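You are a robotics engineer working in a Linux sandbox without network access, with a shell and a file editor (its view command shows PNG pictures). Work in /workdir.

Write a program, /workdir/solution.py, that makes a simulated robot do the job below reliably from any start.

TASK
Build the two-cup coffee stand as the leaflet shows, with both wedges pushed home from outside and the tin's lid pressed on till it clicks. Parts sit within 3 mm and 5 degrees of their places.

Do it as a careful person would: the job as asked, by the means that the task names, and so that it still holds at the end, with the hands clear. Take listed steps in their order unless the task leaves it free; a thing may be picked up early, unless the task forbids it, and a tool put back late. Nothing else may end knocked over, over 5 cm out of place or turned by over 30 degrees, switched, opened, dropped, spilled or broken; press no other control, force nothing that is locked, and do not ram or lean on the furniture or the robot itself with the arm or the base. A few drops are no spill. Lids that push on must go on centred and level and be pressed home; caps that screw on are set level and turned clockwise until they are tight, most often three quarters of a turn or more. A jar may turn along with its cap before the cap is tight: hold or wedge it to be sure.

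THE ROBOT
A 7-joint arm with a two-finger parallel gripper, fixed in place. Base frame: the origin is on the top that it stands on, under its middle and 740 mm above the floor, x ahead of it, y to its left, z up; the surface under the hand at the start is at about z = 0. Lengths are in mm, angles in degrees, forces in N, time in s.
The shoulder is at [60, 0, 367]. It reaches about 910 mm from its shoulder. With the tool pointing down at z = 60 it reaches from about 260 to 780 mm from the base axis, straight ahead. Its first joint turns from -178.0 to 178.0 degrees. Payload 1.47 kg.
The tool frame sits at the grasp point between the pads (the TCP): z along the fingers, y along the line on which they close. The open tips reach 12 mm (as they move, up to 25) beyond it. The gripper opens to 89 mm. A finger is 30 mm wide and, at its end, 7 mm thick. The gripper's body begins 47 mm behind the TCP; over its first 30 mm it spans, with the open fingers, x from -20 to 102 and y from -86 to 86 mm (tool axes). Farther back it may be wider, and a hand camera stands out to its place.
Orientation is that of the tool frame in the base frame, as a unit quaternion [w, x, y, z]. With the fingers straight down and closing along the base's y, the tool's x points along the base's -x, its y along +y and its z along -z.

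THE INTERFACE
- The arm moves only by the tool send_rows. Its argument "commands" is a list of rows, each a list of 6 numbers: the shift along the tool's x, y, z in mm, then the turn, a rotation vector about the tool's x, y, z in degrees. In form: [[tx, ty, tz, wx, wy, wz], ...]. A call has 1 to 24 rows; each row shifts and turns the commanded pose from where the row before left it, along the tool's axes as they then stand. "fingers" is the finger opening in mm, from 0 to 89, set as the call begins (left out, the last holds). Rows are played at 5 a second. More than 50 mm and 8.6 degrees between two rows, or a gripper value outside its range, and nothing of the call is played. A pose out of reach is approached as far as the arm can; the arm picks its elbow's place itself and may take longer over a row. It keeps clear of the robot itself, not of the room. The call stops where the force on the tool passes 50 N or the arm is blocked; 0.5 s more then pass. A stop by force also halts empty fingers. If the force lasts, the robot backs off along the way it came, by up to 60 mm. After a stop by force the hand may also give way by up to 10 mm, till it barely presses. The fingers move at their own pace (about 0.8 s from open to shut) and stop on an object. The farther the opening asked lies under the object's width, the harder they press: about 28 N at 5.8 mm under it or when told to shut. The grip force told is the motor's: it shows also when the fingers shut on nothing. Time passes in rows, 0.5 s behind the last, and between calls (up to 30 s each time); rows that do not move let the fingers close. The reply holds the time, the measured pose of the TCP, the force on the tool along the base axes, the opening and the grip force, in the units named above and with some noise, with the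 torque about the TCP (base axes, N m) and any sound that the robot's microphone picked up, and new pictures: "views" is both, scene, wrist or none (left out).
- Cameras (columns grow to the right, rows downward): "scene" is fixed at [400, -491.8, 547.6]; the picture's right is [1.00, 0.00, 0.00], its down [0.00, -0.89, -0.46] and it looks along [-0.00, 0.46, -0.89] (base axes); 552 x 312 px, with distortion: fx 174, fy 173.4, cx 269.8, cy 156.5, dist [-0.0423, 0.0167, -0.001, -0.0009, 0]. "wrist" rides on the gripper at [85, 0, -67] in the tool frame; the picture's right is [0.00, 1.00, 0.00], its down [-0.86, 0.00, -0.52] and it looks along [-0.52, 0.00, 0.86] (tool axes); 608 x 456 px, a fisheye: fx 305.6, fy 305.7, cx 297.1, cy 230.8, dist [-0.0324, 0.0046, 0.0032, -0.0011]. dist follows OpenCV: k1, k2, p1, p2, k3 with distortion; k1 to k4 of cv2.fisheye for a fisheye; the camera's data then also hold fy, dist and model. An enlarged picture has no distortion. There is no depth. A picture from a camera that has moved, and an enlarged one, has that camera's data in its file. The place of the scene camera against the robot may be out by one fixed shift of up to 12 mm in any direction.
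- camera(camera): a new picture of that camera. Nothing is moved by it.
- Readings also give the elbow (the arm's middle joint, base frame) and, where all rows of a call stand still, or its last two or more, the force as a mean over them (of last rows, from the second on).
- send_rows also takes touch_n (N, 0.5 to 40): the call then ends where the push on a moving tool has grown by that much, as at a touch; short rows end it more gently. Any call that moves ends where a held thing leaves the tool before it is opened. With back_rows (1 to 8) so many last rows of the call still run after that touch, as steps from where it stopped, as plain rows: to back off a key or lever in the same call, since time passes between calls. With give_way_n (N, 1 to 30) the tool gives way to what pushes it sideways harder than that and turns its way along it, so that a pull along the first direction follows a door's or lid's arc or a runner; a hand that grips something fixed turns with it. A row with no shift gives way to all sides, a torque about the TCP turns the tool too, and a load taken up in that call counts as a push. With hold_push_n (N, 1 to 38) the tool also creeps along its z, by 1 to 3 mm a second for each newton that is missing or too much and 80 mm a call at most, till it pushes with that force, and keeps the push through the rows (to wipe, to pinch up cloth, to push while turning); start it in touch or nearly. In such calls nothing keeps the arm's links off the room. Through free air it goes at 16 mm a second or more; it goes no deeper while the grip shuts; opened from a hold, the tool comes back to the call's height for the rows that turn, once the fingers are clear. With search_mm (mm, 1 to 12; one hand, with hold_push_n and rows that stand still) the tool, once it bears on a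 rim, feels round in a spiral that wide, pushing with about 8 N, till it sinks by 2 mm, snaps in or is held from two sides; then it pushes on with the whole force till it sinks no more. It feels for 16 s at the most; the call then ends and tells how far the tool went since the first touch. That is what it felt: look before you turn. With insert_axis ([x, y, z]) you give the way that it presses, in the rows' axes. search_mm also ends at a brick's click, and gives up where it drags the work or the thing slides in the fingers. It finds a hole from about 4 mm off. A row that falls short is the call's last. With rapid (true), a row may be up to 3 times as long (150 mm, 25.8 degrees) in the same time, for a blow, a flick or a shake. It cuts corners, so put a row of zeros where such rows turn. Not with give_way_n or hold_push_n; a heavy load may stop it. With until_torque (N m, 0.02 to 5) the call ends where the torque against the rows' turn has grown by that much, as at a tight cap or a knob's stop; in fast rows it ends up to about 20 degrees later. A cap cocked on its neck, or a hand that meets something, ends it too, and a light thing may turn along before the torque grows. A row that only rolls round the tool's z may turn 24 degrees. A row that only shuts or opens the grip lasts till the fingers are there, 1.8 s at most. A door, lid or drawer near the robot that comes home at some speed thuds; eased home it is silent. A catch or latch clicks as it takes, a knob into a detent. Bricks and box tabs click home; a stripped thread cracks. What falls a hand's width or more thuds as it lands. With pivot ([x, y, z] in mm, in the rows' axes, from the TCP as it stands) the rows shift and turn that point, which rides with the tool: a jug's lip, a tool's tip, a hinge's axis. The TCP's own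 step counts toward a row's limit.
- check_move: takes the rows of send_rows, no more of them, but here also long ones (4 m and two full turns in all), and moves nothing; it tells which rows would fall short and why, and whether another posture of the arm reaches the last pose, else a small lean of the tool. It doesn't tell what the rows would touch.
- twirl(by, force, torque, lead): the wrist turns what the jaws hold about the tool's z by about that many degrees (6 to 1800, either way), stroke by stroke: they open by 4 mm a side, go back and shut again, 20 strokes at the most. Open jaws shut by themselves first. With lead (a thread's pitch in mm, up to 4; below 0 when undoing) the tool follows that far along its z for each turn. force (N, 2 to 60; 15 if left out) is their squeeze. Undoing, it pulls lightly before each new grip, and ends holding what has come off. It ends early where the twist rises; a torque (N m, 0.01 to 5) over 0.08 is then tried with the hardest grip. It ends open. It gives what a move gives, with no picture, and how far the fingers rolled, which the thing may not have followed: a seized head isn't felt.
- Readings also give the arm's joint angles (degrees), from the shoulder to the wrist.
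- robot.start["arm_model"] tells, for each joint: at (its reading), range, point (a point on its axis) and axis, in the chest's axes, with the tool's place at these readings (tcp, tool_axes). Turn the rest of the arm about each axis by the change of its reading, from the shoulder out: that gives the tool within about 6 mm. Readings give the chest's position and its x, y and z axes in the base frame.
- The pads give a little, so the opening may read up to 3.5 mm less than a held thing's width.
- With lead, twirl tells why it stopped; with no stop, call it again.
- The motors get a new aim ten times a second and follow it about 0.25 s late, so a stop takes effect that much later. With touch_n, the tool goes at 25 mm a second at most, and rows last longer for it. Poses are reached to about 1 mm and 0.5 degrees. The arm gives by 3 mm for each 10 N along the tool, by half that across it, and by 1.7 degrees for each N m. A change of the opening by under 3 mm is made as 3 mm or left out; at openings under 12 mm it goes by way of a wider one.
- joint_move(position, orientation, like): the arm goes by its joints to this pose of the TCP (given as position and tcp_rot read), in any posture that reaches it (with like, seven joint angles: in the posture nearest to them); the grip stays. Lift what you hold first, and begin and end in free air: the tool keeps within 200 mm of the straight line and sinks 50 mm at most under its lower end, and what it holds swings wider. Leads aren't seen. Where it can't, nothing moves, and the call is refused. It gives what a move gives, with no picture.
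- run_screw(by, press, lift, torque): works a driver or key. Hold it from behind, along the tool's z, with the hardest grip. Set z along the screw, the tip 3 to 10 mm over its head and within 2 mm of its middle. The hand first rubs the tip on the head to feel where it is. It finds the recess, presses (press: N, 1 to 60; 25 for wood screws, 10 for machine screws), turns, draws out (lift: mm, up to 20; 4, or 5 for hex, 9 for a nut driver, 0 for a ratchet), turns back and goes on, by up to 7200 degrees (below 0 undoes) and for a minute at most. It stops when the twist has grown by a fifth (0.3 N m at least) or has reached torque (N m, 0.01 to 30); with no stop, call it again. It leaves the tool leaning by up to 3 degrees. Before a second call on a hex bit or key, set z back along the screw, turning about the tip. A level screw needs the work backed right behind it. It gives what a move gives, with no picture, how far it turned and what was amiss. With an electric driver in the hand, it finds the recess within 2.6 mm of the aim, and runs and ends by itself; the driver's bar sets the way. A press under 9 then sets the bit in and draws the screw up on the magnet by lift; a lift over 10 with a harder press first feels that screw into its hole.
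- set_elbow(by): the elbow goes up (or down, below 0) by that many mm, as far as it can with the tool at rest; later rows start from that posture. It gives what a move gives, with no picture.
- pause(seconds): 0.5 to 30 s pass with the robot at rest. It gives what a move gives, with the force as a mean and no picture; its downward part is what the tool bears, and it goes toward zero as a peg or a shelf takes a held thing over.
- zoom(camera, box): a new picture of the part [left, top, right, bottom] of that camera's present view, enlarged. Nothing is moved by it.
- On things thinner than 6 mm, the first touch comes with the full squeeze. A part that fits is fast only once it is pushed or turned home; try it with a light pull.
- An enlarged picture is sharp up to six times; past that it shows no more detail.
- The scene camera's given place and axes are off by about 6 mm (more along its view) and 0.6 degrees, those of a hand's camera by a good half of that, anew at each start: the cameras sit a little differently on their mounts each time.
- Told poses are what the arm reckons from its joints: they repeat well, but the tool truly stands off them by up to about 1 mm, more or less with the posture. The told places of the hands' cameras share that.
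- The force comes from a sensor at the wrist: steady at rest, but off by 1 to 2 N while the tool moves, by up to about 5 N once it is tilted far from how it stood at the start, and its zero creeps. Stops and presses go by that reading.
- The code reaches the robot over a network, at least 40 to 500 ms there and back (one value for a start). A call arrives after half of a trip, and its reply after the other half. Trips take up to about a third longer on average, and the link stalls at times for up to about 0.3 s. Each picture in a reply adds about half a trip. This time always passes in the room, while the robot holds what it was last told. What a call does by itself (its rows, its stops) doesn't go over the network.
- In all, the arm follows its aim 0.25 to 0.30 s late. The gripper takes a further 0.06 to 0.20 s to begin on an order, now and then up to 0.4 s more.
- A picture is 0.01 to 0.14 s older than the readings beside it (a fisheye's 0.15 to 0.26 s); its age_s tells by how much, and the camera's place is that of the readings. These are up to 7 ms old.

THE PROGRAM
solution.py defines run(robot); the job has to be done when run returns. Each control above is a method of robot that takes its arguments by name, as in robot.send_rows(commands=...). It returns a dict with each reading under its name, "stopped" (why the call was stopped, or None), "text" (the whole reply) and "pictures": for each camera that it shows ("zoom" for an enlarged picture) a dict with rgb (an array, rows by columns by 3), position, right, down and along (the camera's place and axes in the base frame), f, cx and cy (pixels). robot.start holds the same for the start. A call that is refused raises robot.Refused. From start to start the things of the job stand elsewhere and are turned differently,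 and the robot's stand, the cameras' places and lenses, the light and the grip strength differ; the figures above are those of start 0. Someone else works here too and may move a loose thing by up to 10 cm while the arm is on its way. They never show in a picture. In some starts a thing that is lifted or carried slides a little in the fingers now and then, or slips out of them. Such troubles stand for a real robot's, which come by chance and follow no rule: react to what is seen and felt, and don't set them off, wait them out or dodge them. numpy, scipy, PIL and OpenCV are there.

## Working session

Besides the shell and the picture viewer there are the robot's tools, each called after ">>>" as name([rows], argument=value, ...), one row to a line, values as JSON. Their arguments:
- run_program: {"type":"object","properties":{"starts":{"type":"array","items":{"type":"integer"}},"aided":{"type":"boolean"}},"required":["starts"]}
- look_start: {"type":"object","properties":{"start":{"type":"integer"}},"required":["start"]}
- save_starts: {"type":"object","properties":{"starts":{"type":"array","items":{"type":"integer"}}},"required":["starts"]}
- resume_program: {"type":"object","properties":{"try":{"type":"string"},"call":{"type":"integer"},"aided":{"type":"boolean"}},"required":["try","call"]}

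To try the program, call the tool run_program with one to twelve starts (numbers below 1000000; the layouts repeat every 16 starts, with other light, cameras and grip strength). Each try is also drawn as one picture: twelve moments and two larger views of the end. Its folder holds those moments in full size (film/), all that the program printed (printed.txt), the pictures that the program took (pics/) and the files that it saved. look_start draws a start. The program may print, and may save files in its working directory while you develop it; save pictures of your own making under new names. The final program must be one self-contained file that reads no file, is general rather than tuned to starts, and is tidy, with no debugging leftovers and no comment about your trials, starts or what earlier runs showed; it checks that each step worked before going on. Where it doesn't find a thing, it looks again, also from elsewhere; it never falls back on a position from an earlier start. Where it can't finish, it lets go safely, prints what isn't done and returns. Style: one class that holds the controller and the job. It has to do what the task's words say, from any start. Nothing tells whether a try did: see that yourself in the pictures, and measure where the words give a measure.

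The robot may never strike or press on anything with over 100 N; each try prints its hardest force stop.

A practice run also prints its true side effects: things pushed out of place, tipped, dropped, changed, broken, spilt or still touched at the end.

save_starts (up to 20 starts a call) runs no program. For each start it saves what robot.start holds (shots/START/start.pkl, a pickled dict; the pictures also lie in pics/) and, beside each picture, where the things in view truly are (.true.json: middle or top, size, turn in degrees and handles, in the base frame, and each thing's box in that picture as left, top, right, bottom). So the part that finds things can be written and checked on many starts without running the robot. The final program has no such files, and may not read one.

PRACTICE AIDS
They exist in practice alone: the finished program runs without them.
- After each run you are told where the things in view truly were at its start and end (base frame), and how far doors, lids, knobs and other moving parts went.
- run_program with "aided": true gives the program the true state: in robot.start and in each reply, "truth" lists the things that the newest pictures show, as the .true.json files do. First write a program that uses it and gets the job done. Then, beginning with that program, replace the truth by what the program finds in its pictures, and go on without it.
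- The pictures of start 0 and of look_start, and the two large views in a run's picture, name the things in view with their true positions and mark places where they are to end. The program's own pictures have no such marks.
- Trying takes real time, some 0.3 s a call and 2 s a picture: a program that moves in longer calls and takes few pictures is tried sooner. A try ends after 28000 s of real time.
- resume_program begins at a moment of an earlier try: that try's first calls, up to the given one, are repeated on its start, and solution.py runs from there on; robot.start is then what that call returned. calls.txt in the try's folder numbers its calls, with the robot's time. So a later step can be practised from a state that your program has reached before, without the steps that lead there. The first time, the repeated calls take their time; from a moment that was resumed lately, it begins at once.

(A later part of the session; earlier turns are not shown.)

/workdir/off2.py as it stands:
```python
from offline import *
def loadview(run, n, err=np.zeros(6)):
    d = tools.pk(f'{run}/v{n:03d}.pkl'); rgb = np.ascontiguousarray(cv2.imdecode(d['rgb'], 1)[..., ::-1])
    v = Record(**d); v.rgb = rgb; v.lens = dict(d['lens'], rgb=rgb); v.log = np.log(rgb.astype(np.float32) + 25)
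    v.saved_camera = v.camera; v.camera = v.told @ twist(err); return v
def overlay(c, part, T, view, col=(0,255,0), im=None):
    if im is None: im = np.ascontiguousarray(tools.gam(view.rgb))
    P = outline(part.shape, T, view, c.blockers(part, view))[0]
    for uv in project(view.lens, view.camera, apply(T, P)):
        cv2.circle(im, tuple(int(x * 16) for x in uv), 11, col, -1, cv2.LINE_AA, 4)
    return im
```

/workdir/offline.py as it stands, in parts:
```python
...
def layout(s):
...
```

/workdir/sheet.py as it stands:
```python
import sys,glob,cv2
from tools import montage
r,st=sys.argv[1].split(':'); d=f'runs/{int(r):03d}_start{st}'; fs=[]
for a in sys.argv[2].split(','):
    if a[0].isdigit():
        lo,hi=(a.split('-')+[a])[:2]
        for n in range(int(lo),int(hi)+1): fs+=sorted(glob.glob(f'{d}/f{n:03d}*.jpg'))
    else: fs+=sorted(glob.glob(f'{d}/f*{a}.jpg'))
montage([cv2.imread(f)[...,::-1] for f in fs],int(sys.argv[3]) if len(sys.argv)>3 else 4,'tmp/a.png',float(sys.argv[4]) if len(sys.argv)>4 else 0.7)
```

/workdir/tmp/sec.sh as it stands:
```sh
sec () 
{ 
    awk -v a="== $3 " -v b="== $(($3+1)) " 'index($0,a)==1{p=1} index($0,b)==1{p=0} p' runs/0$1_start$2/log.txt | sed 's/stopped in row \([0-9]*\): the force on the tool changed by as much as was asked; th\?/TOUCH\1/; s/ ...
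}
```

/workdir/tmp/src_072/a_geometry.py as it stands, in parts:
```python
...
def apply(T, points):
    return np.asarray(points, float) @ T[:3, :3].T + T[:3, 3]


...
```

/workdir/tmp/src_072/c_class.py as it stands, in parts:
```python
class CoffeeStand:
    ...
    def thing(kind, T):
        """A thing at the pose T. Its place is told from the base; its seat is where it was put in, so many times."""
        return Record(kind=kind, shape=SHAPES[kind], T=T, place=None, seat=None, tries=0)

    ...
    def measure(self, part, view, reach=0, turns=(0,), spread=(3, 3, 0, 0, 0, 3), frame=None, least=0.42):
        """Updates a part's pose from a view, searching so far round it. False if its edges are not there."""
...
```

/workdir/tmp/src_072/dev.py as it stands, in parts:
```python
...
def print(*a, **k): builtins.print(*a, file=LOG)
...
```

```bash
cd /workdir; sed -n 14,82p src/dev.py | cut -c1-220; sed -n 100,109p src/dev.py | cut -c1-200; grep -n "def loadview" -A12 off2.py offline.py | cut -c1-200 | head -40
```

```text
class Spy:
    def __init__(s, robot):
        s.r = robot; s.start = robot.start; s.Refused = robot.Refused; s.n = RESUME[1] if RESUME else 0; s.truth = None

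    def __getattr__(s, name):
        def call(**k):
            if WATCH and name == "send_rows": k["views"] = "scene"
            try: rep = getattr(s.r, name)(**k)
            except s.Refused as e:
                print("   REFUSED", name, str(e)[:150], np.round(k.get("position", 0)), np.round(k.get("like", 0))); raise
            finally: s.n += 1
            if rep.get("truth") and rep.get("pictures"): s.truth = rep["truth"]
            extra = {a: b for a, b in rep.items() if a not in ("stopped", "text", "t", "position", "tcp_rot", "force", "moment", "gripper_width", "finger_force", "joint angles", "elbow", "chest position", "chest axes", "
            if name == "check_move":
                if "short" in rep["text"]: print("   check:", rep["text"][:250], list(rep))
            elif "position" in rep and (VERBOSE or rep["stopped"] or extra or "hold_push_n" in k):
                opts = {a: b for a, b in k.items() if a in ("touch_n", "hold_push_n", "search_mm", "fingers")}
                print(f"   #{s.n} t{rep['t']} {name[:5]} {opts} p{rep['position']} F{rep['force']} w{rep['gripper_width']}/{rep['finger_force']} q{np.round(rep['joint angles']).astype(int).tolist()}", (rep["stopped"] or 
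            if WATCH and name == "send_rows": print("      watch", rep["t"], rep["position"], [(t["centre"], t["tilt"], t["yaw"]) for t in rep["truth"] if WATCH in t["name"]])
            return rep
        return call


class Dev(CoffeeStand):
    count = 0

    def snap(self, *a, **k):
        v = super().snap(*a, **k)
        self.count += 1; v.number = self.count
        if SAVE:
            d = dict(vars(v)); d.pop("log"); d.pop("colours", 0); d["lens"] = {a: b for a, b in v.lens.items() if a != "rgb"}
            d["rgb"] = cv2.imencode(".jpg", v.rgb[..., ::-1], [cv2.IMWRITE_JPEG_QUALITY, 97, cv2.IMWRITE_JPEG_SAMPLING_FACTOR, cv2.IMWRITE_JPEG_SAMPLING_FACTOR_444])[1]
            d["things"] = [(t.kind, t.T, t.place) for t in self.things]; d["held"] = bool(self.held); d["truth"] = self.robot.truth
            pickle.dump(d, open(f"v{self.count:03d}.pkl", "wb"))
        return v

    def true(self, part, T):
        """error of the bbox centre against the nearest true thing of that kind"""
        name = NAMES.get(part.kind, part.kind)
        L = [t for t in self.robot.truth or [] if t["name"].endswith(name) or t["name"].split()[-1] == part.kind]
        if not L: return ""
        c = apply(T, part.shape.middle); t = min(L, key=lambda t: norm(t["centre"] - c))
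        return f" TRUE{(t['centre'] - c).round(1)} y{'' if part.kind in ROUND else round(wrap(t['yaw'] + (0 if part.kind == 'wedge' else 90) - yaw_of(T)))} t{t['tilt']}/{tilt_of(T):.0f}"

    def draw(self, part, view, was, T, ok, share, **extra):
        if SAVE:
            im = np.ascontiguousarray((255 * (view.rgb / 255.) ** 0.7).astype(np.uint8)[..., ::-1])
            P = outline(part.shape, T, view, self.blockers(part, view))[0]
            for uv in project(view.lens, view.camera, apply(T, P)):
                cv2.circle(im, tuple(int(x * 16) for x in uv), 14, (0, 255, 0) if ok else (255, 0, 255), -1, cv2.LINE_AA, 4)
            cv2.putText(im, f"v{view.number} {part.kind} {share:.2f}", (5, 22), 0, 0.7, (0, 255, 255), 2)
            cv2.imwrite(f"f{view.number:03d}{part.kind}.jpg", im)
            pickle.dump(dict(kind=part.kind, was=was, T=T, index=([t is part for t in self.things]+[True]).index(True), **extra), open(f"f{view.number:03d}{part.kind}.pkl", "wb"))

    def measure(self, part, view, *a, **k):
        was = part.T
        ok = super().measure(part, view, *a, **k)
        T = self.last_fit.T
        print(f" v{view.number} {part.kind} {'ok' if ok else 'MISS'} {self.last_fit.share:.2f} at {six(T).round(1)} d {untwist(inv(was) @ T).round(1)}{self.true(part, T)}")
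        self.draw(part, view, was, T, ok, self.last_fit.share, a=a, k=k)
        return ok

    def measure_held(self):
        r = super().measure_held(); L, part = self.last_fit, self.held.part
        print(f" v{L.view.number} held {part.kind} {L.first:.2f} {r:.2f} at {six(L.T).round(1)} d {untwist(inv(L.pads) @ L.T @ inv(L.expected) @ L.pads).round(1)}{self.true(part, L.T)}")
        self.draw(part, L.view, L.expected, L.T, True, r, grip=self.held.grip)
        return r

        return r

    def checkpoint(self, name):
        state = {a: b for a, b in vars(self).items() if a not in ("robot", "reply", "fisheye", "last_fit")}
        every = self.things + self.surroundings
        for t in every: t.shape = None
        pickle.dump(state, open(f"state{self.robot.n}.pkl", "wb"))
        for t in every: t.shape = SHAPES[t.kind]
        print(f"== {name}: call {self.robot.n} t {self.reply['t']} cpu {time.process_time():.0f}")

off2.py:2:def loadview(run, n, err=np.zeros(6)):
off2.py-3-    d = tools.pk(f'{run}/v{n:03d}.pkl'); rgb = np.ascontiguousarray(cv2.imdecode(d['rgb'], 1)[..., ::-1])
off2.py-4-    v = Record(**d); v.rgb = rgb; v.lens = dict(d['lens'], rgb=rgb); v.log = np.log(rgb.astype(np.float32) + 25)
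off2.py-5-    v.saved_camera = v.camera; v.camera = v.told @ twist(err); return v
off2.py-6-def overlay(c, part, T, view, col=(0,255,0), im=None):
off2.py-7-    if im is None: im = np.ascontiguousarray(tools.gam(view.rgb))
off2.py-8-    P = outline(part.shape, T, view, c.blockers(part, view))[0]
off2.py-9-    for uv in project(view.lens, view.camera, apply(T, P)):
off2.py-10-        cv2.circle(im, tuple(int(x * 16) for x in uv), 11, col, -1, cv2.LINE_AA, 4)
off2.py-11-    return im
```

```bash
cd /workdir; source tmp/sec.sh; for s in 88 53; do for k in 3 4 17 18; do sec 74 $s $k 30 140 | grep -v "grip \|press"; done; done; sec 74 88 8 60 150;
```

```text
== 3 cup: call 187 t 310.1 cpu 57
 v46 dish ok 0.97 at [ 296.8 -173.4 24.8 0.4 0.2 -0. ] d [-1.1 -1.6 -0. -0. -0. 0.2] TRUE[ 0.2 2.4 -0.3] y t0/0
 v47 cup ok 0.76 at [ 151.9 -503.1 0. -10.3 -0. 0. ] d [1.2 1. 0. 0. 0. 1.4] TRUE[-0.6 1.3 -0. ] y-2 t0/0
 v48 cup ok 0.78 at [ 152.1 -503.1 0. -11.4 -0. 0. ] d [ 0.2 0.1 0. -0. -0. -1.1] TRUE[-0.8 1. -0. ] y-1 t0/0
 v49 held cup 0.63 0.74 at [ 299.4 -170.7 85.3 0.4 -1.1 0. ] d [-0.9 -0.3 0. 0. -0. 1.4] TRUE[-1.4 -0.2 -0.1] y0 t0/1
 v50 base ok 0.83 at [ 316.2 -250.4 27.8 0.2 -0. 0. ] d [-0. 0.1 0. -0. 0. 0. ]
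 #212 t350.3 {'touch_n': 4} p[297.4, -170.5, 80.2] F[0.0, -0.1, 0.5] w56.0/27.6 TOUCH10 
 v51 base ok 0.86 at [ 315.8 -250.2 27.8 0.3 -0. 0. ] d [-0.4 0.3 0. -0. 0. 0.1]
 #216 t354.5 {'touch_n': 4} p[296.7, -170.1, 80.3] F[0.4, -0.4, 0.6] w56.0/27.9 TOUCH4 
 v53 base ok 0.90 at [ 315.5 -251. 27.8 0.3 -0. 0. ] d [-0.4 -0.9 0. -0. -0. 0. ]
 v52 cup ok 0.86 at [ 295.9 -172. 28.4 0.2 -0.1 -1. ] d [-1.1 -0.9 0.8 -1. -0.1 -0.1] TRUE[-0.4 1.6 -0.3] y0 t0/1
 SEATED cup [-1.1 -0.9 0.8 -1. -0.1 -0.1] nominal [-1.14 -0.88 0.76] []
== 4 cup: call 224 t 364.0 cpu 59
 v54 dish ok 0.95 at [ 297.3 -263.4 25.1 0.3 0.1 0.2] d [-0. -0.6 0. -0. 0. 0. ] TRUE[-0.3 2.5 -0.6] y t0/0
 v55 cup ok 0.75 at [ 138. -604.8 0. -8.1 -0. -0. ] d [ 0.2 1.7 0. 0. 0. -1.2] TRUE[-0.7 0.3 -0. ] y0 t0/0
 v56 cup ok 0.73 at [ 138. -605.1 0. -8.3 0. -0. ] d [-0. -0.3 -0. -0. 0. -0.2] TRUE[-0.6 0.6 -0. ] y0 t0/0
 v57 held cup 0.56 0.78 at [ 299.1 -260.9 84.4 0.5 -1.3 0. ] d [-1. -0.2 -0. -0. -0. 1.4] TRUE[-2. 0. 0.8] y0 t0/1
 v58 base ok 0.87 at [ 315.5 -250.5 27.8 0.4 -0. -0. ] d [ 0. 0.5 0. -0. 0. 0. ]
 #249 t402.6 {'touch_n': 4} p[297.9, -260.8, 81.1] F[0.2, 0.4, 0.6] w56.0/27.7 TOUCH10 
 v59 base ok 0.79 at [ 315.5 -250.2 27.8 0.4 0. -0. ] d [ 0. 0.3 0. -0. 0. 0. ]
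 #253 t406.8 {'touch_n': 4} p[298.0, -260.9, 81.1] F[0.0, 0.3, 0.5] w56.0/27.6 TOUCH4 
 v61 base ok 0.91 at [ 315. -251. 27.8 0.4 0. -0. ] d [-0.5 -0.8 -0. -0. 0. -0. ]
 v60 cup ok 0.84 at [ 296.5 -261.2 27.6 0.6 -0.2 -0.2] d [-0.5 -0.1 0. -0.2 -0.2 0.2] TRUE[-1. 1.2 0.4] y0 t0/0
 SEATED cup [-0.5 -0.1 0. -0.2 -0.2 0.2] nominal [-0.52 -0.13 0. ] []
== 17 sock: call 807 t 1273.7 cpu 90
 v142 collar ok 1.00 at [ 297.4 -173.4 191.1 120.2 0. 0.5] d [-0.7 1.3 -0. -0. 0. 0.1] TRUE[-0.4 2.4 -0.6] y t0/0
 v143 sock ok 0.91 at [ 461.3 -542.7 110. 0.2 -0. -0. ] d [-0. -0.2 0. -0. -0. -0. ] TRUE[-1.8 0.8 -0. ] y0 t0/0
 v144 sock ok 0.68 at [ 461.4 -542.6 110. -0. 0. -0. ] d [ 0.1 0.2 0. -0. 0. -0.2] TRUE[-1.9 0.5 -0. ] y0 t0/0
 v145 held sock 0.32 0.63 at [ 297.5 -171.8 345.2 0.3 3. -0.1] d [ 0.4 0.4 -0.1 0. 0. 3. ] TRUE[-1. 1.1 -0.7] y0 t3/3
 v146 collar MISS 0.00 at [ 298.2 -172.2 191.1 120.1 0. 0.5] d [0. 0. 0. 0. 0. 0.] TRUE[-1.2 1.1 -0.6] y t0/0
 v146 collar MISS 0.00 at [ 298.2 -172.2 191.1 120.1 0. 0.5] d [0. 0. 0. 0. 0. 0.] TRUE[-1.2 1.1 -0.6] y t0/0
 v147 collar ok 1.00 at [ 298.6 -171.8 191.1 120.1 0. 0.5] d [ 0.1 -0.6 0. -0. 0. 0. ] TRUE[-1.7 0.8 -1.6] y t0/0
 #837 t1323.5 {'touch_n': 4} p[238.4, -172.6, 226.9] F[0.6, 1.3, -0.3] w11.2/27.8 TOUCH4 
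 v148 sock ok 0.78 at [ 298.5 -172.7 211.8 -0.1 -0.2 -0.2] d [-0.3 -1. -0.3 -0.2 -0.2 -0.2] TRUE[-1.1 0.9 -0.7] y0 t0/0
 SEATED sock [-0.3 -1. -0.3 -0.2 -0.2 -0.2] nominal [ 1.26 -0.51 -0.54] []
== 18 sock: call 844 t 1333.4 cpu 92
 v149 collar ok 1.00 at [ 296.6 -263. 191.3 120. -0.1 0.6] d [-0.1 1.9 -0. -0. -0. -0.1] TRUE[ 0.3 2.9 -0.8] y t0/1
 v150 sock ok 0.96 at [ 460.9 -628.9 110. 0.1 0. 0. ] d [-0.8 -0.3 -0. 0. 0. -0.1] TRUE[-1.4 1. -0. ] y0 t0/0
 v151 sock ok 0.82 at [ 461.7 -628.6 110. 0.1 0. -0. ] d [ 0.8 0.3 0. -0. 0. -0.1] TRUE[-2.2 0.6 -0. ] y0 t0/0
 v152 held sock 0.81 0.83 at [ 297.5 -262.6 348.7 -0.1 0.1 0. ] d [-0. -0.1 -0.1 -0. 0.1 0. ] TRUE[-0.9 0.5 0.2] y0 t0/0
 v153 collar MISS 0.00 at [ 298.2 -261.9 191.3 120.1 -0.1 0.6] d [-0. 0. 0. -0. 0. -0.] TRUE[-1.3 1.9 -0.8] y t0/1
 v153 collar MISS 0.00 at [ 298.2 -261.9 191.3 120.1 -0.1 0.6] d [-0. 0. 0. -0. 0. -0.] TRUE[-1.3 1.9 -0.8] y t0/1
 #870 t1377.7 {'touch_n': 4} p[237.2, -262.1, 224.7] F[1.1, 1.1, 0.5] w11.2/28.2 TOUCH5 
 v154 collar ok 0.99 at [ 298.1 -261. 191.3 120.1 -0.1 0.6] d [ 0.8 -0.4 0. 0. 0. 0. ] TRUE[-1.2 1. -0.8] y t0/1
 #874 t1382.2 {'touch_n': 4} p[236.0, -261.9, 224.3] F[0.5, 1.4, -0.1] w11.2/27.6 TOUCH5 
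 v155 sock ok 0.94 at [ 297.4 -262.5 211.2 0.1 0.3 0.2] d [-0.9 -1.6 -1. 0.2 0.3 0. ] TRUE[ 0.3 1.4 -0.4] y0 t0/0
 SEATED sock [-0.9 -1.6 -1. 0.2 0.3 0. ] nominal [ 0.06 -0.3 -1.08] []
== 3 cup: call 187 t 272.4 cpu 60
 v46 dish ok 0.97 at [296.3 -66.9 24.9 0.1 0.2 0.4] d [-0.5 2.7 -0. -0. 0. 0.2] TRUE[ 0.6 -2.1 -0.4] y t0/0
 v47 cup ok 0.78 at [ 181.7 -379.2 0. 14.3 -0. 0. ] d [-3. -3.3 0. -0. -0. 0.5] TRUE[ 0.4 -0.2 -0. ] y1 t0/0
 v48 cup ok 0.77 at [ 182.1 -379. 0. 14.9 -0. -0. ] d [ 0.4 0.1 0. -0. -0. 0.6] TRUE[ 0. -0.3 -0. ] y0 t0/0
 v49 held cup 0.61 0.76 at [296.9 -70.5 84.4 -0.1 -1.1 -0. ] d [-0.4 0.1 0. 0. 0. 1.4] TRUE[-0.9 -0.5 0.8] y0 t0/1
 v50 base ok 0.90 at [ 314.1 -149.7 27.8 -0.1 0. 0. ] d [-0.6 0.7 -0. 0. 0. -0. ]
 #212 t306.4 {'touch_n': 4} p[296.5, -69.6, 81.7] F[0.0, -0.8, -0.8] w56.0/20.5 TOUCH10 
 v51 base ok 0.91 at [ 314.3 -149.7 27.8 -0.1 0. 0. ] d [ 0.2 0. 0. -0. 0. 0. ]
 #216 t310.2 {'touch_n': 4} p[296.3, -69.9, 80.6] F[-0.2, -0.3, 0.2] w56.0/20.5 TOUCH5 
 v53 base ok 0.91 at [ 314.1 -149.5 27.8 -0.1 0. 0. ] d [-0.3 0.2 -0. 0. 0. -0. ]
 v52 cup ok 0.80 at [296.1 -70.7 28.4 0.1 -0.3 -0.9] d [-0.1 -1.2 0.8 -0.9 -0.3 0.2] TRUE[-0.5 0.3 -0.3] y0 t0/1
 SEATED cup [-0.1 -1.2 0.8 -0.9 -0.3 0.2] nominal [-0.1 -1.24 0.78] []
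== 4 cup: call 224 t 318.1 cpu 62
 v54 dish ok 0.97 at [ 296.6 -157.5 24.9 30.1 -0.1 0.4] d [ 1.9 0.9 -0. 0. 0. 0.2] TRUE[ 0.4 -1.5 -0.4] y t0/0
 v55 cup ok 0.79 at [ 138.9 -476.6 0. -12.7 0. 0. ] d [ 0.2 3. 0. -0. 0. -1. ] TRUE[ 0.3 -0.7 -0. ] y1 t0/0
 v56 cup ok 0.77 at [ 138.8 -476.8 0. -12.3 -0. -0. ] d [-0.1 -0.2 0. -0. -0. 0.4] TRUE[ 0.4 -0.4 -0. ] y0 t0/0
 v57 held cup 0.73 0.79 at [ 297.7 -158.6 83.8 -0.1 -1.4 0.2] d [-1.6 0.2 0. -0. -0. 1.3] TRUE[-0.6 -0.3 0.5] y0 t0/1
 v58 base ok 0.86 at [ 314.1 -149.1 27.8 -0.1 0. 0. ] d [ 0. 0.4 -0. -0. 0. 0. ]
 #249 t352.0 {'touch_n': 4} p[295.7, -158.9, 80.7] F[0.0, -0.1, -0.4] w56.0/20.9 TOUCH9 
 v59 base ok 0.88 at [ 314.2 -149.2 27.8 -0.1 0. 0. ] d [ 0.1 -0.1 -0. -0. 0. 0. ]
 #253 t355.5 {'touch_n': 4} p[295.6, -158.8, 80.5] F[0.1, 0.0, 0.1] w56.0/21.1 TOUCH4 
 v61 base ok 0.88 at [ 314.1 -149.1 27.8 -0.1 0. 0. ] d [-0.2 0.1 -0. -0. 0. -0. ]
 v60 cup ok 0.85 at [ 295. -158.4 28.5 2.1 0.2 -0.2] d [-1. 0.7 0.9 -0.2 0.2 2.2] TRUE[ 0.3 -0.3 -0.5] y-1 t0/0
 SEATED cup [-1. 0.7 0.9 -0.2 0.2 2.2] nominal [-1.03 0.74 0.87] []
== 17 sock: call 1195 t 1558.4 cpu 112
 v157 collar ok 1.00 at [296.2 -66.1 191.3 60.1 -0.1 0.6] d [ 1.6 2.7 -0. 0. 0. 0.1] TRUE[ 0.7 -3.9 -0.8] y t0/1
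 v158 sock ok 0.79 at [ 460.7 -440.1 110. 0.1 -0. 0. ] d [ 0.9 0.8 -0. -0. 0. 0.1] TRUE[-1.2 -1.8 0. ] y0 t0/0
 v159 sock ok 0.85 at [ 461. -441.6 110. -0.1 -0. 0. ] d [ 0.2 -1.5 0. 0. 0. -0.2] TRUE[-1.5 -0.4 -0. ] y0 t0/0
 v160 held sock 0.74 0.74 at [296.6 -68.9 349.3 0.1 0.3 0. ] d [ 0.4 -0.1 -0.1 0. 0.1 0.1] TRUE[ 0.1 -1.1 -0.5] y0 t0/0
 v161 collar ok 1.00 at [297.8 -68.1 191.3 60. -0.1 0.6] d [ 0.6 0.3 -0. 0. 0. 0. ] TRUE[-0.9 -1.8 -0.8] y t0/1
 #1221 t1598.0 {'touch_n': 4} p[239.0, -68.8, 226.9] F[-0.5, -0.5, 0.3] w11.2/21.2 TOUCH5 
 v162 collar ok 1.00 at [298.5 -69.1 191.3 60. -0.1 0.6] d [-0.5 -1.2 0. -0. -0. -0. ] TRUE[-0.6 -0.8 -0.8] y t0/1
 #1225 t1601.3 {'touch_n': 4} p[239.3, -69.7, 226.5] F[-0.5, -0.7, -0.3] w11.2/20.8 TOUCH3 
 v163 sock ok 0.81 at [298.7 -68.6 211.7 0.3 0.5 -0.3] d [ 0. 0.6 -0.6 -0.3 0.5 0.2] TRUE[-0.9 -1. -0.9] y0 t0/1
 SEATED sock [ 0. 0.6 -0.6 -0.3 0.5 0.2] nominal [ 2.36 -0.14 -0.65] []
== 18 sock: call 1232 t 1609.7 cpu 114
 v164 collar ok 0.99 at [ 296.9 -158.8 190.9 30.3 -0. 0.8] d [-0.2 -0.4 0. 0. 0. 0.2] TRUE[ 0. -0. -0.4] y t0/1
 v165 sock ok 0.94 at [ 460.4 -527.3 110. 0.1 -0. 0. ] d [ 0.6 -0.3 -0. 0. 0. 0.1] TRUE[-0.9 -0.7 0. ] y0 t0/0
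 v166 sock ok 0.87 at [ 461.1 -527.6 110. -0. -0. 0. ] d [ 0.6 -0.3 0. 0. 0. -0.1] TRUE[-1.6 -0.4 0. ] y0 t0/0
 v167 held sock 0.73 0.73 at [ 296.4 -158.2 348.8 0.2 0.3 0.1] d [ 0.1 -0.1 0. 0. -0.1 0. ] TRUE[-0.8 -0.8 -0.9] y0 t0/0
 v168 collar MISS 0.00 at [ 296.9 -158.4 190.9 30.1 -0. 0.8] d [-0. 0. 0. -0. 0. -0.] TRUE[ 0. -0.5 -0.4] y t0/1
 v168 collar MISS 0.00 at [ 296.9 -158.4 190.9 30.1 -0. 0.8] d [-0. 0. 0. -0. 0. -0.] TRUE[ 0. -0.5 -0.4] y t0/1
 v169 collar ok 1.00 at [ 297.6 -160.4 190.9 30.1 -0. 0.8] d [-0.3 -2.1 0. -0. -0. -0. ] TRUE[-0.7 0.5 -1.4] y t0/1
 #1262 t1654.4 {'touch_n': 4} p[237.7, -160.6, 225.4] F[0.4, -0.7, 0.2] w11.2/21.2 TOUCH4 
 v170 sock ok 0.80 at [ 297.1 -158.8 212. 0.2 -0.3 -0.9] d [-0.7 1.9 0. -0.9 -0.3 0.1] TRUE[ 0.2 -0.6 -0.8] y0 t0/1
 SEATED sock [-0.7 1.9 0. -0.9 -0.3 0.1] nominal [ 0.63 -0.26 -0.34] []
== 8 upright: call 355 t 559.3 cpu 65
 grip upright #0 lean 0 yaw -180 spin 0 room 24.5
 v78 upright ok 0.83 at [441.1 129.8 22.5 0.3 -0. -0. ] d [-0.4 0.4 -0. -0. 0. 0.1] TRUE[-1.1 0.2 -0. ] y0 t0/0
 v79 upright ok 0.84 at [440.5 130.5 22.5 0.2 -0. -0. ] d [-0.6 0.7 0. -0. -0. -0.2] TRUE[-0.5 -0.5 -0. ] y0 t0/0
 v80 held upright 0.37 0.61 at [ 219.2 -319. 84.7 0.6 1.4 0.1] d [-0.8 3.4 0. 0. 0. 1.4] TRUE[ 2.5 1.1 -0.2] y-1 t1/1
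 v81 base ok 0.95 at [ 315.3 -252. 27.8 0.3 0. -0. ] d [ 0.3 -0.4 -0. -0. 0. -0.1]
 #383 t601.5 {'touch_n': 4} p[329.6, -316.6, 242.4] F[0.1, 0.0, 0.1] w17.8/27.9 TOUCH4 
 #386 t605.2 {'touch_n': 4} p[329.8, -317.3, 242.3] F[-0.2, 0.2, 0.0] w17.8/28.0 TOUCH3 
 #389 t608.9 {'touch_n': 4} p[330.5, -316.9, 242.2] F[0.2, 0.2, 0.0] w17.8/27.9 TOUCH3 
 #392 t612.6 {'touch_n': 4} p[330.3, -316.4, 242.3] F[-0.2, 0.3, 0.2] w17.8/27.5 TOUCH3 
 #395 t616.3 {'touch_n': 4} p[330.0, -317.0, 242.3] F[0.2, 0.1, 0.0] w17.8/28.1 TOUCH4 
 before press [-0.99 0.66 -1.73 0.16 0. 0.15]
 #399 t623.4 {'touch_n': 10} p[329.4, -318.3, 224.9] F[-0.4, -0.2, 0.0] w17.8/28.1 TOUCH6 
 after press [-0.8 -0.06 -1.64 0.05 0.12 0.38]
 v82 upright ok 0.67 at [ 337.6 -313.2 27.6 -1.2 0.4 0.8] d [-0.1 3.7 -0.2 0.8 0.4 -1.6] TRUE[-1.2 -0.5 -1.1] y1 t0/1
 SEATED upright [-0.1 3.7 -0.2 0.8 0.4 -1.6] nominal [-0.08 3.69 -0.22] []
```

```bash
cd /workdir; source tmp/sec.sh; sec 74 88 9 70 150; sed -n 1,1p off2.py; sed -n 12,40p off2.py | cut -c1-200
```

```text
== 9 upright: call 406 t 632.7 cpu 68
 grip upright #0 lean 0 yaw -180 spin 0 room 25.0
 v83 upright ok 0.82 at [441.3 195.3 22.5 0.5 -0. -0. ] d [ 0.1 0.9 -0. -0. 0. 0.2] TRUE[-1.3 -0.3 0. ] y0 t0/0
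 v84 upright ok 0.85 at [440.5 195.9 22.5 0.4 -0. -0. ] d [-0.8 0.6 0. -0. -0. -0.1] TRUE[-0.5 -0.9 0. ] y0 t0/0
 v85 held upright 0.63 0.63 at [ 203. -299.9 89.2 0.4 0.3 -0. ] d [-0.5 0. 0. 0. -0. 0.3] TRUE[ 1.4 1.9 -0.7] y0 t1/0
 v86 base ok 0.95 at [ 316.5 -252.3 27.8 0.3 -0. -0. ] d [ 1.2 -0.3 0. -0. -0. -0. ]
 #433 t676.5 {'touch_n': 4} p[330.2, -116.8, 228.5] F[-0.1, -0.3, 0.1] w17.8/27.5 TOUCH9 
 before press [ 0.4 0.53 5.18 0.1 -0.09 0.03]
 #434 t678.3 {'touch_n': 10} p[330.4, -117.5, 228.7] F[-0.1, 0.1, 0.6] w17.8/28.3 TOUCH5 
TROUBLE 434 678.3 the upright does not go home
 v87 base ok 0.88 at [ 314.3 -254.3 27.8 0.1 0. -0. ] d [-2.2 -2. -0. -0. 0. -0.2]
 v88 held upright 0.36 0.63 at [ 203.3 -299.4 74. 0.2 -0.8 0. ] d [-3.8 15.3 -0. -0. 0. -0.9] TRUE[2.9 1.4 3.5] y0 t1/1
 v89 base ok 0.62 at [ 315.4 -252.2 27.8 0.1 0. -0. ] d [ 1.1 2.1 -0. 0. 0. 0. ]
 before press [ 0.21 0.46 -1.64 -0.04 -0.17 0. ]
 after press [-0.09 0.48 -4.54 -0.04 -0.17 0.12]
 v90 upright ok 0.76 at [ 337.5 -116.8 27.6 0.1 0.3 -0.1] d [ 0.4 0.4 -0.2 -0.1 0.3 -0. ] TRUE[-1. 1.5 -1.1] y0 t0/0
 SEATED upright [ 0.4 0.4 -0.2 -0.1 0.3 -0. ] nominal [ 0.4 0.41 -0.21] []
from offline import *
```

```bash
cd /workdir; sed -n 1,30p offline.py | cut -c1-200; ls -d runs/0[5-7]*/ | while read d; do n=$(ls $d | grep -c '^v.*pkl'); [ $n -gt 60 ] && echo -n "$d $n; "; done
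```

```text
import sys,time,glob,json,pickle,os
src=''.join(open(f'/workdir/src/{f}').read() for f in ('a_geometry.py','b_vision.py','b2_colour.py','c_class.py','d_job.py'))
open('/workdir/tmp/core.py','w').write(src); sys.path.insert(0,'/workdir/tmp')
from core import *
import tools
np.set_printoptions(precision=2,suppress=True,linewidth=200)
def six(T): return np.r_[T[:3, 3], Rotation.from_matrix(T[:3, :3]).as_euler("ZYX", degrees=True)]
def layout(s):
    c=CoffeeStand(Record(start=tools.load(s))); L=100*(s==5); F={}
    for f in glob.glob(f'/workdir/shots/{s}/pics/*.true.json'):
        for t in json.load(open(f))['things']: F[(t['name'],tuple(t['centre']))]=t
    c.base=c.thing('base',pose(315,-250+L,BASE_TOP)); c.things.append(c.base)
    c.things+=[c.thing("parts rack",pose(375,95+L,12)),c.thing("sock rack",pose(460,-585+L,110))]
    c.surroundings.append(c.thing("leaflet and wall",c.things[1].T)); c.clutter=120; c.calibrated=True
    for t in F.values():
        kind=[k for k in SHAPES if t["name"].split()[-1]==k]
        if not kind or kind[0]=='base': continue
        kind=kind[0]; T=pose(*t["centre"][:2],0,t["yaw"]+(0 if kind=="wedge" else 90))@pose(*(-SHAPES[kind].middle*[1,1,0]))
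        T[2,3]={"scoop":5,"upright":22.5,"rail":12,"crest":24.5,"sock":110}.get(kind,0)
        c.things.append(c.thing(kind,T))
    c.map_table(); return c
def take(c,part,out,once=False):
    for _ in range(5):
        try:
            t=time.time(); g=c.choose_grip(part,c.others(part))
            if g is None: raise RuntimeError('no room')
            room=c.grip_room(g,part.T@g.T,c.others(part))
            if g.spin is None:
                T=(c.drag_spot if g.drags else c.free_spot)(part,g,part.T); z=lowest(part.shape,T)
                if tilt_of(part.T)>10:
runs/050_start20/ 133; runs/050_start27/ 407; runs/050_start29/ 309; runs/050_start30/ 260; runs/050_start31/ 140; runs/050_start40/ 225; runs/051_start48/ 204; runs/051_start49/ 266; runs/051_start50/ 414; runs/051_start51/ 243; runs/051_start52/ 68; runs/051_start53/ 299; runs/068_start71/ 151; runs/068_start72/ 172; runs/068_start73/ 193; runs/068_start74/ 145; runs/068_start75/ 169; runs/068_start76/ 145; runs/068_start77/ 186; runs/068_start85/ 465; runs/070_start71/ 188; runs/073_start88/ 80; runs/074_start53/ 174; runs/074_start88/ 160; 
```

```bash
cd /workdir; cat > tmp/seat_test.py <<'EOF'
import sys; sys.path.insert(0,'/workdir')
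from off2 import *
c = layout(0)
for run in sys.argv[1:]:
    run='runs/'+run; n=0; tt=0
    for f in sorted(glob.glob(run+'/f*.pkl')):
        d = tools.pk(f)
        k = d.get('k') or {}
        if 'frame' not in k: continue
        num = int(os.path.basename(f)[1:4])
        v = loadview(run, num); v.camera = v.saved_camera
        c.things = [c.thing(a, T) for a, T, p in v.things]; c.held = v.held or None
        part = c.things[d['index']]
        res = []
        for reach in (0, 5):
            part.T = d['was']; t=time.time()
            c.measure(part, v, reach, spread=(1,1,0,0,0,0.1), frame=k['frame'], least=0.4)
            res.append((c.last_fit.share, apply(c.last_fit.T @ inv(d['was']), k['frame'][:3,3]) - k['frame'][:3,3]))
        n+=1; tt+=time.time()-t
        if norm(res[0][1]-res[1][1]) > 0.15 or 0 < res[1][0] < 0.55:
            print(run, num, d['kind'], 'local %.2f'%res[0][0], res[0][1][:2], 'search %.2f'%res[1][0], res[1][1][:2])
    print(run, n, 'views', round(tt/n,2), 's each')
EOF
python tmp/seat_test.py 074_start53 074_start88 068_start71 068_start72 068_start73 068_start74 068_start75 068_start76 068_start77 051_start53 051_start49 050_start27 2>&1 | cut -c1-150
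```

```text
runs/074_start53 33 base local 0.89 [-0.56 -2.05] search 0.93 [-0.65 -2.48]
runs/074_start53 78 base local 0.56 [-0.67  0.59] search 0.75 [-0.72 -3.99]
runs/074_start53 81 base local 0.52 [-0.16 -1.  ] search 0.79 [-0.14 -5.25]
runs/074_start53 84 base local 0.50 [-0.27  0.12] search 0.74 [-0.26 -3.97]
runs/074_start53 87 base local 0.49 [-0.04 -0.33] search 0.76 [-0.03 -4.  ]
runs/074_start53 90 base local 0.50 [-0.04 -0.87] search 0.77 [-0.03 -4.33]
runs/074_start53 98 tin local 0.51 [ 0.93 -0.51] search 0.81 [ 0.23 -2.55]
runs/074_start53 103 base local 0.91 [ 1.04 -1.02] search 0.94 [ 1.06 -1.26]
runs/074_start53 133 upright local 0.51 [-0.   -1.14] search 0.89 [-1.55 -1.17]
runs/074_start53 28 views 0.14 s each
runs/074_start88 89 base local 0.64 [1.07 2.13] search 0.96 [1.72 2.2 ]
runs/074_start88 114 upright local 0.52 [-1.22 -0.31] search 0.77 [-1.6  -1.97]
runs/074_start88 115 upright local 0.50 [0.02 0.25] search 0.54 [-0.23 -0.86]
runs/074_start88 116 upright local 0.57 [0.46 1.5 ] search 0.63 [0.51 2.31]
runs/074_start88 117 upright local 0.50 [0.01 0.94] search 0.58 [0.6  2.28]
runs/074_start88 118 upright local 0.46 [0.25 0.66] search 0.46 [0.25 0.66]
runs/074_start88 27 views 0.13 s each
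runs/068_start71 81 tin local 0.46 [0.17 0.9 ] search 0.81 [2.01 0.67]
runs/068_start71 86 base local 0.88 [0.92 0.65] search 0.92 [0.93 0.94]
runs/068_start71 108 upright local 0.60 [ 0.19 -0.64] search 0.88 [-1.69 -0.63]
runs/068_start71 16 views 0.11 s each
runs/068_start72 112 upright local 0.66 [ 0.43 -1.29] search 0.94 [-1.49 -1.28]
runs/068_start72 17 views 0.11 s each
runs/068_start73 67 dish local 0.52 [ 0.35 -0.54] search 0.98 [-1.14  2.27]
runs/068_start73 124 dish local 0.36 [-0.94  0.5 ] search 0.96 [-4.79  0.87]
runs/068_start73 146 upright local 0.89 [-1.29 -1.01] search 0.95 [-1.57 -1.01]
runs/068_start73 147 upright local 0.66 [-1.   -0.12] search 0.95 [-1.   -2.34]
runs/068_start73 153 upright local 0.64 [-1.25  0.8 ] search 0.94 [-1.29  1.74]
runs/068_start73 21 views 0.12 s each
runs/068_start74 50 dish local 0.57 [-0.32 -0.07] search 0.94 [-0.91  1.84]
runs/068_start74 16 views 0.12 s each
runs/068_start75 113 upright local 0.62 [ 0.37 -1.2 ] search 0.93 [-1.56 -1.2 ]
runs/068_start75 18 views 0.11 s each
runs/068_start76 50 dish local 0.46 [-0.17  0.06] search 0.94 [-1.04  1.59]
runs/068_start76 102 upright local 0.69 [-0.07 -0.91] search 0.93 [-1.99 -0.88]
runs/068_start76 16 views 0.11 s each
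runs/068_start77 105 base local 0.40 [-1.13 -1.12] search 0.96 [-1.14 -2.73]
runs/068_start77 149 upright local 0.55 [ 0.57 -1.65] search 0.65 [ 0.52 -2.16]
runs/068_start77 16 views 0.12 s each
runs/051_start53 38 base local 0.39 [-1.27 -0.41] search 0.92 [-1.41 -5.18]
runs/051_start53 90 base local 0.48 [-0.31 -0.34] search 0.72 [-0.29 -4.27]
runs/051_start53 94 base local 0.53 [ 0.1  -0.23] search 0.75 [ 0.47 -3.89]
runs/051_start53 98 base local 0.54 [-0.08 -0.1 ] search 0.73 [-0.05 -3.98]
runs/051_start53 102 base local 0.58 [-0.3   0.17] search 0.68 [-0.25 -3.53]
runs/051_start53 106 base local 0.50 [-0.04  0.19] search 0.73 [ 0.55 -3.7 ]
runs/051_start53 127 tin local 0.39 [-0.02 -0.64] search 0.83 [ 0.06 -4.37]
runs/051_start53 132 base local 0.69 [-0.05 -0.16] search 0.89 [-0.06 -2.2 ]
runs/051_start53 215 upright local 0.33 [-0.62 -1.05] search 0.90 [-2.49 -2.19]
runs/051_start53 221 upright local 0.59 [0.16 0.99] search 0.92 [1.96 1.01]
runs/051_start53 20 views 0.13 s each
runs/051_start49 50 dish local 0.51 [-0.75  0.26] search 0.95 [-0.44  1.65]
runs/051_start49 124 base local 0.55 [0.65 1.16] search 1.00 [1.45 1.77]
runs/051_start49 229 collar local 0.17 [-0.68  0.24] search 0.17 [-0.68  0.24]
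runs/051_start49 20 views 0.14 s each
runs/050_start27 77 dish local 0.48 [ 0.39 -0.32] search 0.95 [-1.15  2.47]
runs/050_start27 83 dish local 0.50 [-0.2   0.35] search 0.94 [-1.02  2.11]
runs/050_start27 15 views 0.18 s each
```

```bash
cd /workdir; source tmp/sec.sh; sec 74 88 12 70 150; sec 74 88 13 40 150; python sheet.py 074:88 113-119 4 0.6
```

```text
== 12 wedge: call 561 t 880.2 cpu 80
 grip wedge #0 lean 0 yaw -104 spin 0 room 17.6
 v105 wedge ok 0.96 at [ 237.2 -509.9 0. 76.3 0. -0. ] d [-0.3 0.4 0. -0. 0. 0.3] TRUE[-0.6 0. 0.1] y0 t0/0
 v106 wedge ok 0.91 at [ 237.6 -509.4 0. 76.2 0. -0. ] d [ 0.6 -0.2 0. 0. 0. -0.1] TRUE[-1. -0.5 0.1] y0 t0/0
 v107 held wedge 0.84 0.84 at [327.8 -62.5 253.5 -90.1 -0.1 -0. ] d [ 0. -0.2 -0.1 -0. 0.1 0. ] TRUE[-0.8 1.7 0.5] y0 t1/0
 v108 upright ok 0.90 at [ 336.5 -117.1 27.6 0.1 0.3 -0.1] d [-1. -0.4 -0. -0. -0. 0. ] TRUE[-0.1 1.9 -1.1] y0 t0/0
 #580 t915.2 {'touch_n': 3} p[328.7, -80.0, 232.5] F[0.1, 1.0, -0.6] w14.0/27.7 TOUCH12 
 v109 wedge ok 0.95 at [328.7 -79.6 204.4 -90.3 -1.1 0.4] d [-8.8 0.2 -0.2 0.6 -0.7 -0.2] TRUE[-0.6 3.6 -1.5] y0 t3/1
 SEATED wedge [-28.1 0.3 1.3 0.7 -0.9 -0.4] nominal [-28.58 0.73 1.09] []
 #587 t925.6 {'fingers': 80.0} p[329.3, -79.6, 311.6] F[0.5, 0.5, -0.7] w80.1/0.0 
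 #588 t928.1 joint {} p[328.6, -87.9, 294.5] F[0.2, 0.5, -0.3] w80.1/0.0 
 #589 t929.2 {} p[328.1, -88.6, 285.6] F[0.4, 0.5, -0.4] w80.1/0.0 
 #590 t932.4 {'touch_n': 4} p[328.3, -88.0, 230.3] F[0.9, 0.1, -0.4] w80.1/0.1 
 #591 t933.5 {} p[328.5, -85.2, 230.1] F[0.5, 0.0, -0.7] w80.1/0.1 
 #592 t934.9 {'fingers': 73.1} p[329.3, -86.1, 231.2] F[0.6, 0.2, -0.9] w73.1/0.0 
 #593 t936.0 {'fingers': 66.1} p[328.7, -89.0, 232.8] F[0.4, 0.3, -0.5] w66.1/0.1 
 #594 t937.2 {'fingers': 59.099999999999994} p[328.9, -92.3, 233.6] F[-0.2, 1.2, 1.6] w60.9/4.3 
 #595 t938.3 {'fingers': 53.9} p[329.0, -95.3, 234.4] F[-0.6, 1.2, 1.3] w55.6/3.9 
 #596 t939.5 {'fingers': 48.6} p[328.8, -97.3, 235.2] F[1.0, 1.0, 1.5] w50.0/4.2 
 #597 t940.6 {'fingers': 43.0} p[328.7, -100.5, 236.1] F[0.2, 1.1, 0.2] w44.4/3.8 
 #598 t942.3 {'fingers': 37.4} p[328.8, -103.2, 237.3] F[-0.4, 1.4, 0.4] w39.2/5.6 
 #599 t944.0 {'fingers': 32.2} p[328.9, -104.5, 237.9] F[0.4, 1.3, -0.5] w36.0/8.2 
 #600 t945.4 {'fingers': 42.0} p[328.9, -104.5, 237.9] F[0.4, 0.4, -0.5] w42.3/0.0 
 #601 t946.7 {} p[329.1, -107.0, 241.4] F[0.3, 0.5, -0.5] w42.3/0.1 
 #602 t948.1 {'fingers': 35.3} p[329.1, -106.9, 241.3] F[0.4, 0.6, -0.6] w35.7/0.1 
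 #603 t949.8 {'fingers': 28.700000000000003} p[328.9, -108.8, 241.3] F[0.1, 0.8, -3.3] w33.6/14.5 
 #604 t955.7 {'fingers': 0.0} p[328.9, -108.7, 241.3] F[0.2, 0.5, -3.1] w33.6/27.1 
 #605 t957.3 {'fingers': 45.6} p[329.0, -108.6, 242.3] F[0.4, 0.6, -0.2] w45.1/0.0 
 #606 t958.6 {} p[328.3, -108.9, 307.0] F[0.2, 0.6, -0.8] w45.1/0.0 
 v110 wedge ok 0.99 at [ 329.4 -107.7 203. -90. -0.2 0.1] d [-0. 1. -0.1 0.4 -0.1 -0.1] TRUE[-1.4 0.8 0.1] y0 t0/0
 SEATED wedge [-0. 1. -0.1 0.4 -0.1 -0.1] nominal [-0.51 1.35 -0.32] []
== 13 wedge: call 608 t 960.3 cpu 82
 grip wedge #39 lean 0 yaw -6 spin 0 room 14.6
 v111 wedge ok 0.91 at [ 308.2 -561.5 0. -6.5 0. -0. ] d [-1.7 -2.2 0. -0. 0. -0.4] TRUE[-1.4 0.6 0.1] y0 t0/0
 v112 wedge ok 0.98 at [ 308.9 -560.8 0. -6.6 -0. -0. ] d [ 0.6 0.8 0. -0. -0. -0. ] TRUE[-2.1 -0.1 0.1] y0 t0/0
 v113 held wedge 0.78 0.78 at [ 327.9 -377.1 256.7 90. 0. 0.3] d [ 4.9 -3.7 -0. -0. -0. 0. ] TRUE[-0.9 5.9 -3.5] y0 t0/0
 v114 upright ok 0.46 at [ 336.2 -313.9 27.6 -1.5 0.4 0.8] d [-1.2 -0.4 -0. -0. 0. 0. ] TRUE[ 0.2 0.2 -1.1] y1 t0/1
 #627 t992.2 {'touch_n': 3} p[327.0, -368.1, 229.4] F[0.5, -0.5, 1.3] w14.0/28.3 TOUCH4 
 v115 upright ok 0.48 at [ 336.2 -313.6 27.6 -1.5 0.4 0.8] d [ 0. 0.2 -0. 0. -0. -0. ] TRUE[ 0.1 -0. -1.1] y1 t0/1
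 #631 t996.8 {'touch_n': 3} p[326.0, -363.1, 229.7] F[-0.1, 0.0, 1.5] w14.0/28.0 TOUCH6 
 v116 upright ok 0.58 at [ 336.6 -312.3 27.6 -1.5 0.4 0.8] d [ 0.4 1.6 -0. -0. 0. 0. ] TRUE[-0.2 0.6 -1.1] y1 t1/1
 #635 t1001.7 {'touch_n': 3} p[328.7, -361.9, 229.6] F[0.0, -0.4, 1.7] w14.0/28.0 TOUCH7 
 v117 upright ok 0.47 at [ 336.2 -313.1 27.6 -1.5 0.4 0.8] d [ 0. 0.8 -0. -0. 0. 0. ] TRUE[ 0.2 1.4 -1.1] y1 t1/1
 #639 t1007.2 {'touch_n': 3} p[324.8, -357.8, 229.9] F[1.2, -0.1, 1.9] w14.0/28.1 TOUCH9 
 v118 upright ok 0.45 at [ 336.4 -312.9 27.6 -1.5 0.4 0.8] d [ 0.2 1. -0. -0. 0. 0. ] TRUE[-1. 2.2 -1.1] y1 t2/1
 v119 wedge ok 0.86 at [ 324.9 -358.9 205.7 86.4 -1.2 -0.1] d [-4.7 -0.2 -0. -0.2 -0.6 -2. ] TRUE[ 0.5 4.9 -3.8] y0 t3/1
 SEATED wedge [-33.8 2.2 3.1 -0.5 -0.4 -2.1] nominal [-32.69 3.51 2.38] []
 #647 t1017.8 {'fingers': 80.0} p[325.1, -358.5, 307.8] F[0.5, 0.1, -0.9] w80.1/0.2 
 #648 t1020.5 joint {} p[327.5, -345.4, 293.9] F[-0.1, 0.5, -0.4] w80.1/0.2 
 #649 t1021.7 {} p[328.0, -345.4, 284.7] F[0.4, 0.7, -0.7] w80.1/0.0 
 #650 t1024.8 {'touch_n': 4} p[327.7, -345.0, 230.1] F[0.5, 0.6, -0.2] w80.1/0.1 
 #651 t1026.0 {} p[327.7, -347.8, 229.8] F[0.3, 1.0, -0.4] w80.1/0.3 
 #652 t1027.3 {'fingers': 73.1} p[327.9, -347.5, 230.9] F[0.4, 1.0, -0.3] w73.1/0.1 
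 #653 t1028.5 {'fingers': 66.1} p[327.6, -344.0, 232.2] F[0.6, 0.9, -0.4] w66.8/0.8 
 #654 t1029.6 {'fingers': 59.8} p[328.1, -341.3, 233.9] F[1.4, 0.7, 1.1] w61.9/5.2 
 #655 t1030.8 {'fingers': 54.9} p[328.3, -338.4, 234.7] F[1.1, 0.6, 2.0] w56.7/5.2 
 #656 t1031.9 {'fingers': 49.7} p[328.3, -336.1, 235.2] F[1.0, 0.4, 1.7] w51.4/5.2 
 #657 t1033.0 {'fingers': 44.4} p[328.2, -333.6, 235.9] F[1.3, 1.0, 2.0] w46.9/5.0 
 #658 t1034.2 {'fingers': 39.9} p[328.7, -331.7, 236.9] F[0.7, 0.8, 1.0] w41.6/5.3 
 #659 t1035.4 {'fingers': 34.6} p[328.9, -328.9, 237.7] F[0.9, 0.9, -0.2] w36.8/7.1 
 #660 t1036.7 {'fingers': 42.8} p[328.9, -328.9, 237.6] F[0.2, 0.5, -0.7] w42.3/0.0 
 #661 t1038.2 {} p[328.7, -326.5, 241.2] F[0.0, 0.5, -0.7] w42.3/0.1 
 #662 t1039.5 {'fingers': 35.3} p[328.6, -326.4, 241.2] F[0.2, 1.0, -0.8] w35.7/0.7 
 #663 t1041.3 {'fingers': 28.700000000000003} p[328.6, -324.4, 242.3] F[0.2, 1.4, -0.5] w33.9/13.1 
 #664 t1047.2 {'fingers': 0.0} p[328.6, -324.1, 242.2] F[-0.1, 1.9, -0.7] w33.9/27.4 
 #665 t1048.5 {'fingers': 45.9} p[328.6, -324.7, 242.6] F[0.4, 0.9, -1.1] w45.1/0.0 
 #666 t1049.9 {} p[328.2, -324.4, 307.4] F[0.3, 0.9, -1.0] w45.1/0.1 
 v120 wedge ok 1.00 at [ 328.2 -325.3 202.5 88.7 0. -0.1] d [-0.1 -0.2 -0.5 -0.5 0.8 0.2] TRUE[-0.4 1. 0.6] y0 t0/0
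 SEATED wedge [-0.1 -0.2 -0.5 -0.5 0.8 0.2] nominal [ 0.93 0.21 -0.76] []
```

View /workdir/tmp/a.png

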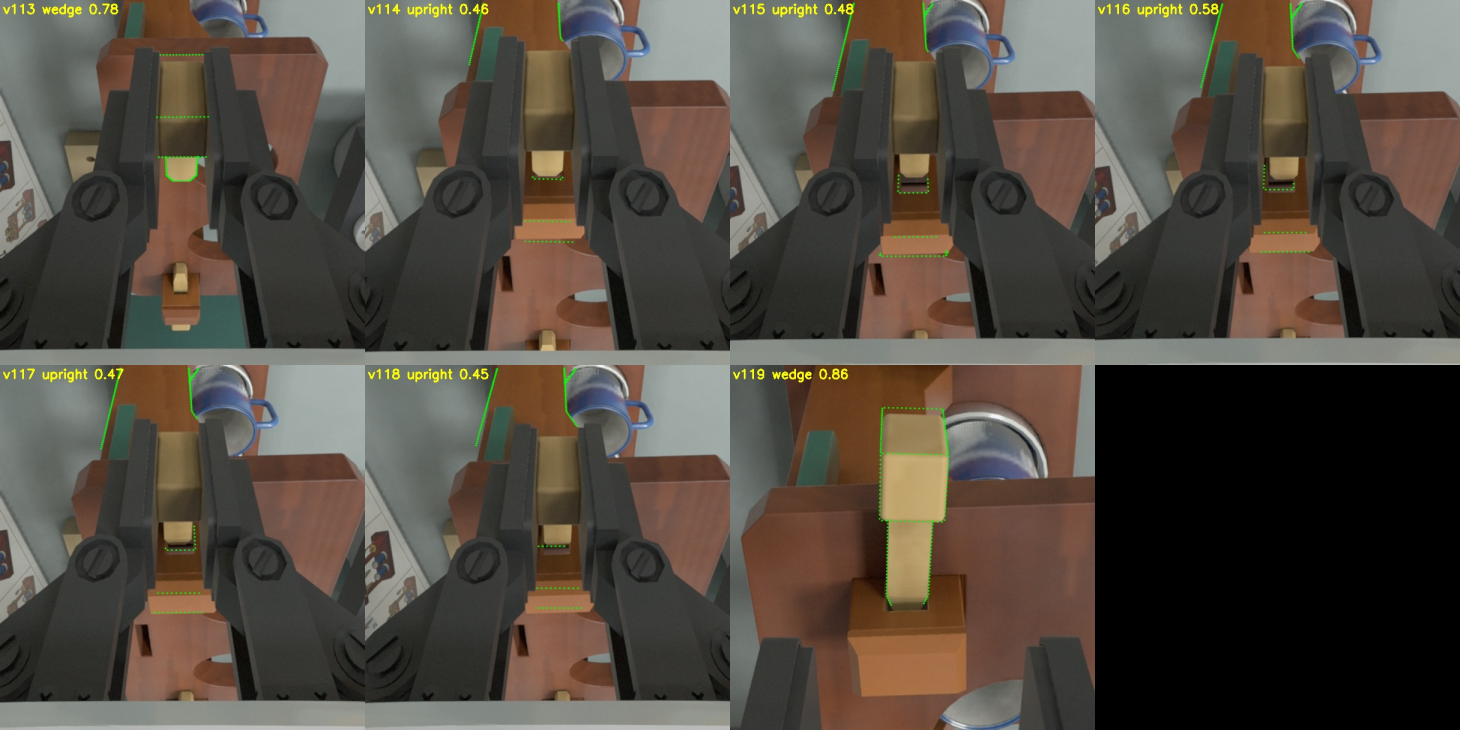

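```bash
cd /workdir; cat > tmp/held_stats.py <<'EOF'
import re,glob,numpy as np
from collections import defaultdict
S=defaultdict(list)
for f in sorted(glob.glob('/workdir/runs/0[5-7]*/log.txt')):
    for l in open(f):
        m=re.match(r' v(\d+) held (\w+) ([\d.]+) ([\d.]+) at \[(.*?)\] d \[(.*?)\] TRUE\[(.*?)\]',l)
        if m:
            d=np.array(m[6].split(),float); t=np.array(m[7].split(),float)
            S[m[2]].append((f.split('/')[-2],int(m[1]),float(m[3]),float(m[4]),d,t))
for k,L in S.items():
    bad=[x for x in L if np.linalg.norm(x[5])>3.5 and np.linalg.norm(x[4][:3])>2]
    print(k,len(L),len(bad))
    for x in bad[:8]: print('   ',*x)
EOF
python tmp/held_stats.py
```

```text
dish 30 0
wedge 70 1
    074_start88 113 0.78 0.78 [ 4.9 -3.7 -0.  -0.  -0.   0. ] [-0.9  5.9 -3.5]
cup 30 1
    050_start27 70 0.3 0.62 [-5.6  1.5 -0.  -0.  -0.   1.3] [  4.3 -16.6  -4.6]
scoop 36 3
    050_start31 78 0.49 0.81 [ 5.  -2.2 -0.1 -0.1  0.  -1.6] [-1.   2.8 -2.6]
    051_start49 88 0.72 0.87 [ 3.6 -2.4  0.2  0.   0.   2.9] [-6.5 -0.6  0. ]
    051_start50 97 0.63 0.86 [ 3.3 -2.8  0.1 -0.1 -0.  -1.8] [-1.3  2.8 -3.5]
upright 33 1
    074_start88 88 0.36 0.63 [-3.8 15.3 -0.  -0.   0.  -0.9] [2.9 1.4 3.5]
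rail 12 1
    051_start51 132 0.3 0.77 [ 0.  -9.  -0.   0.  -0.1 -0.1] [-0.1  0.4 -3.6]
board 11 0
collar 34 0
sock 26 0
crest 7 0
```

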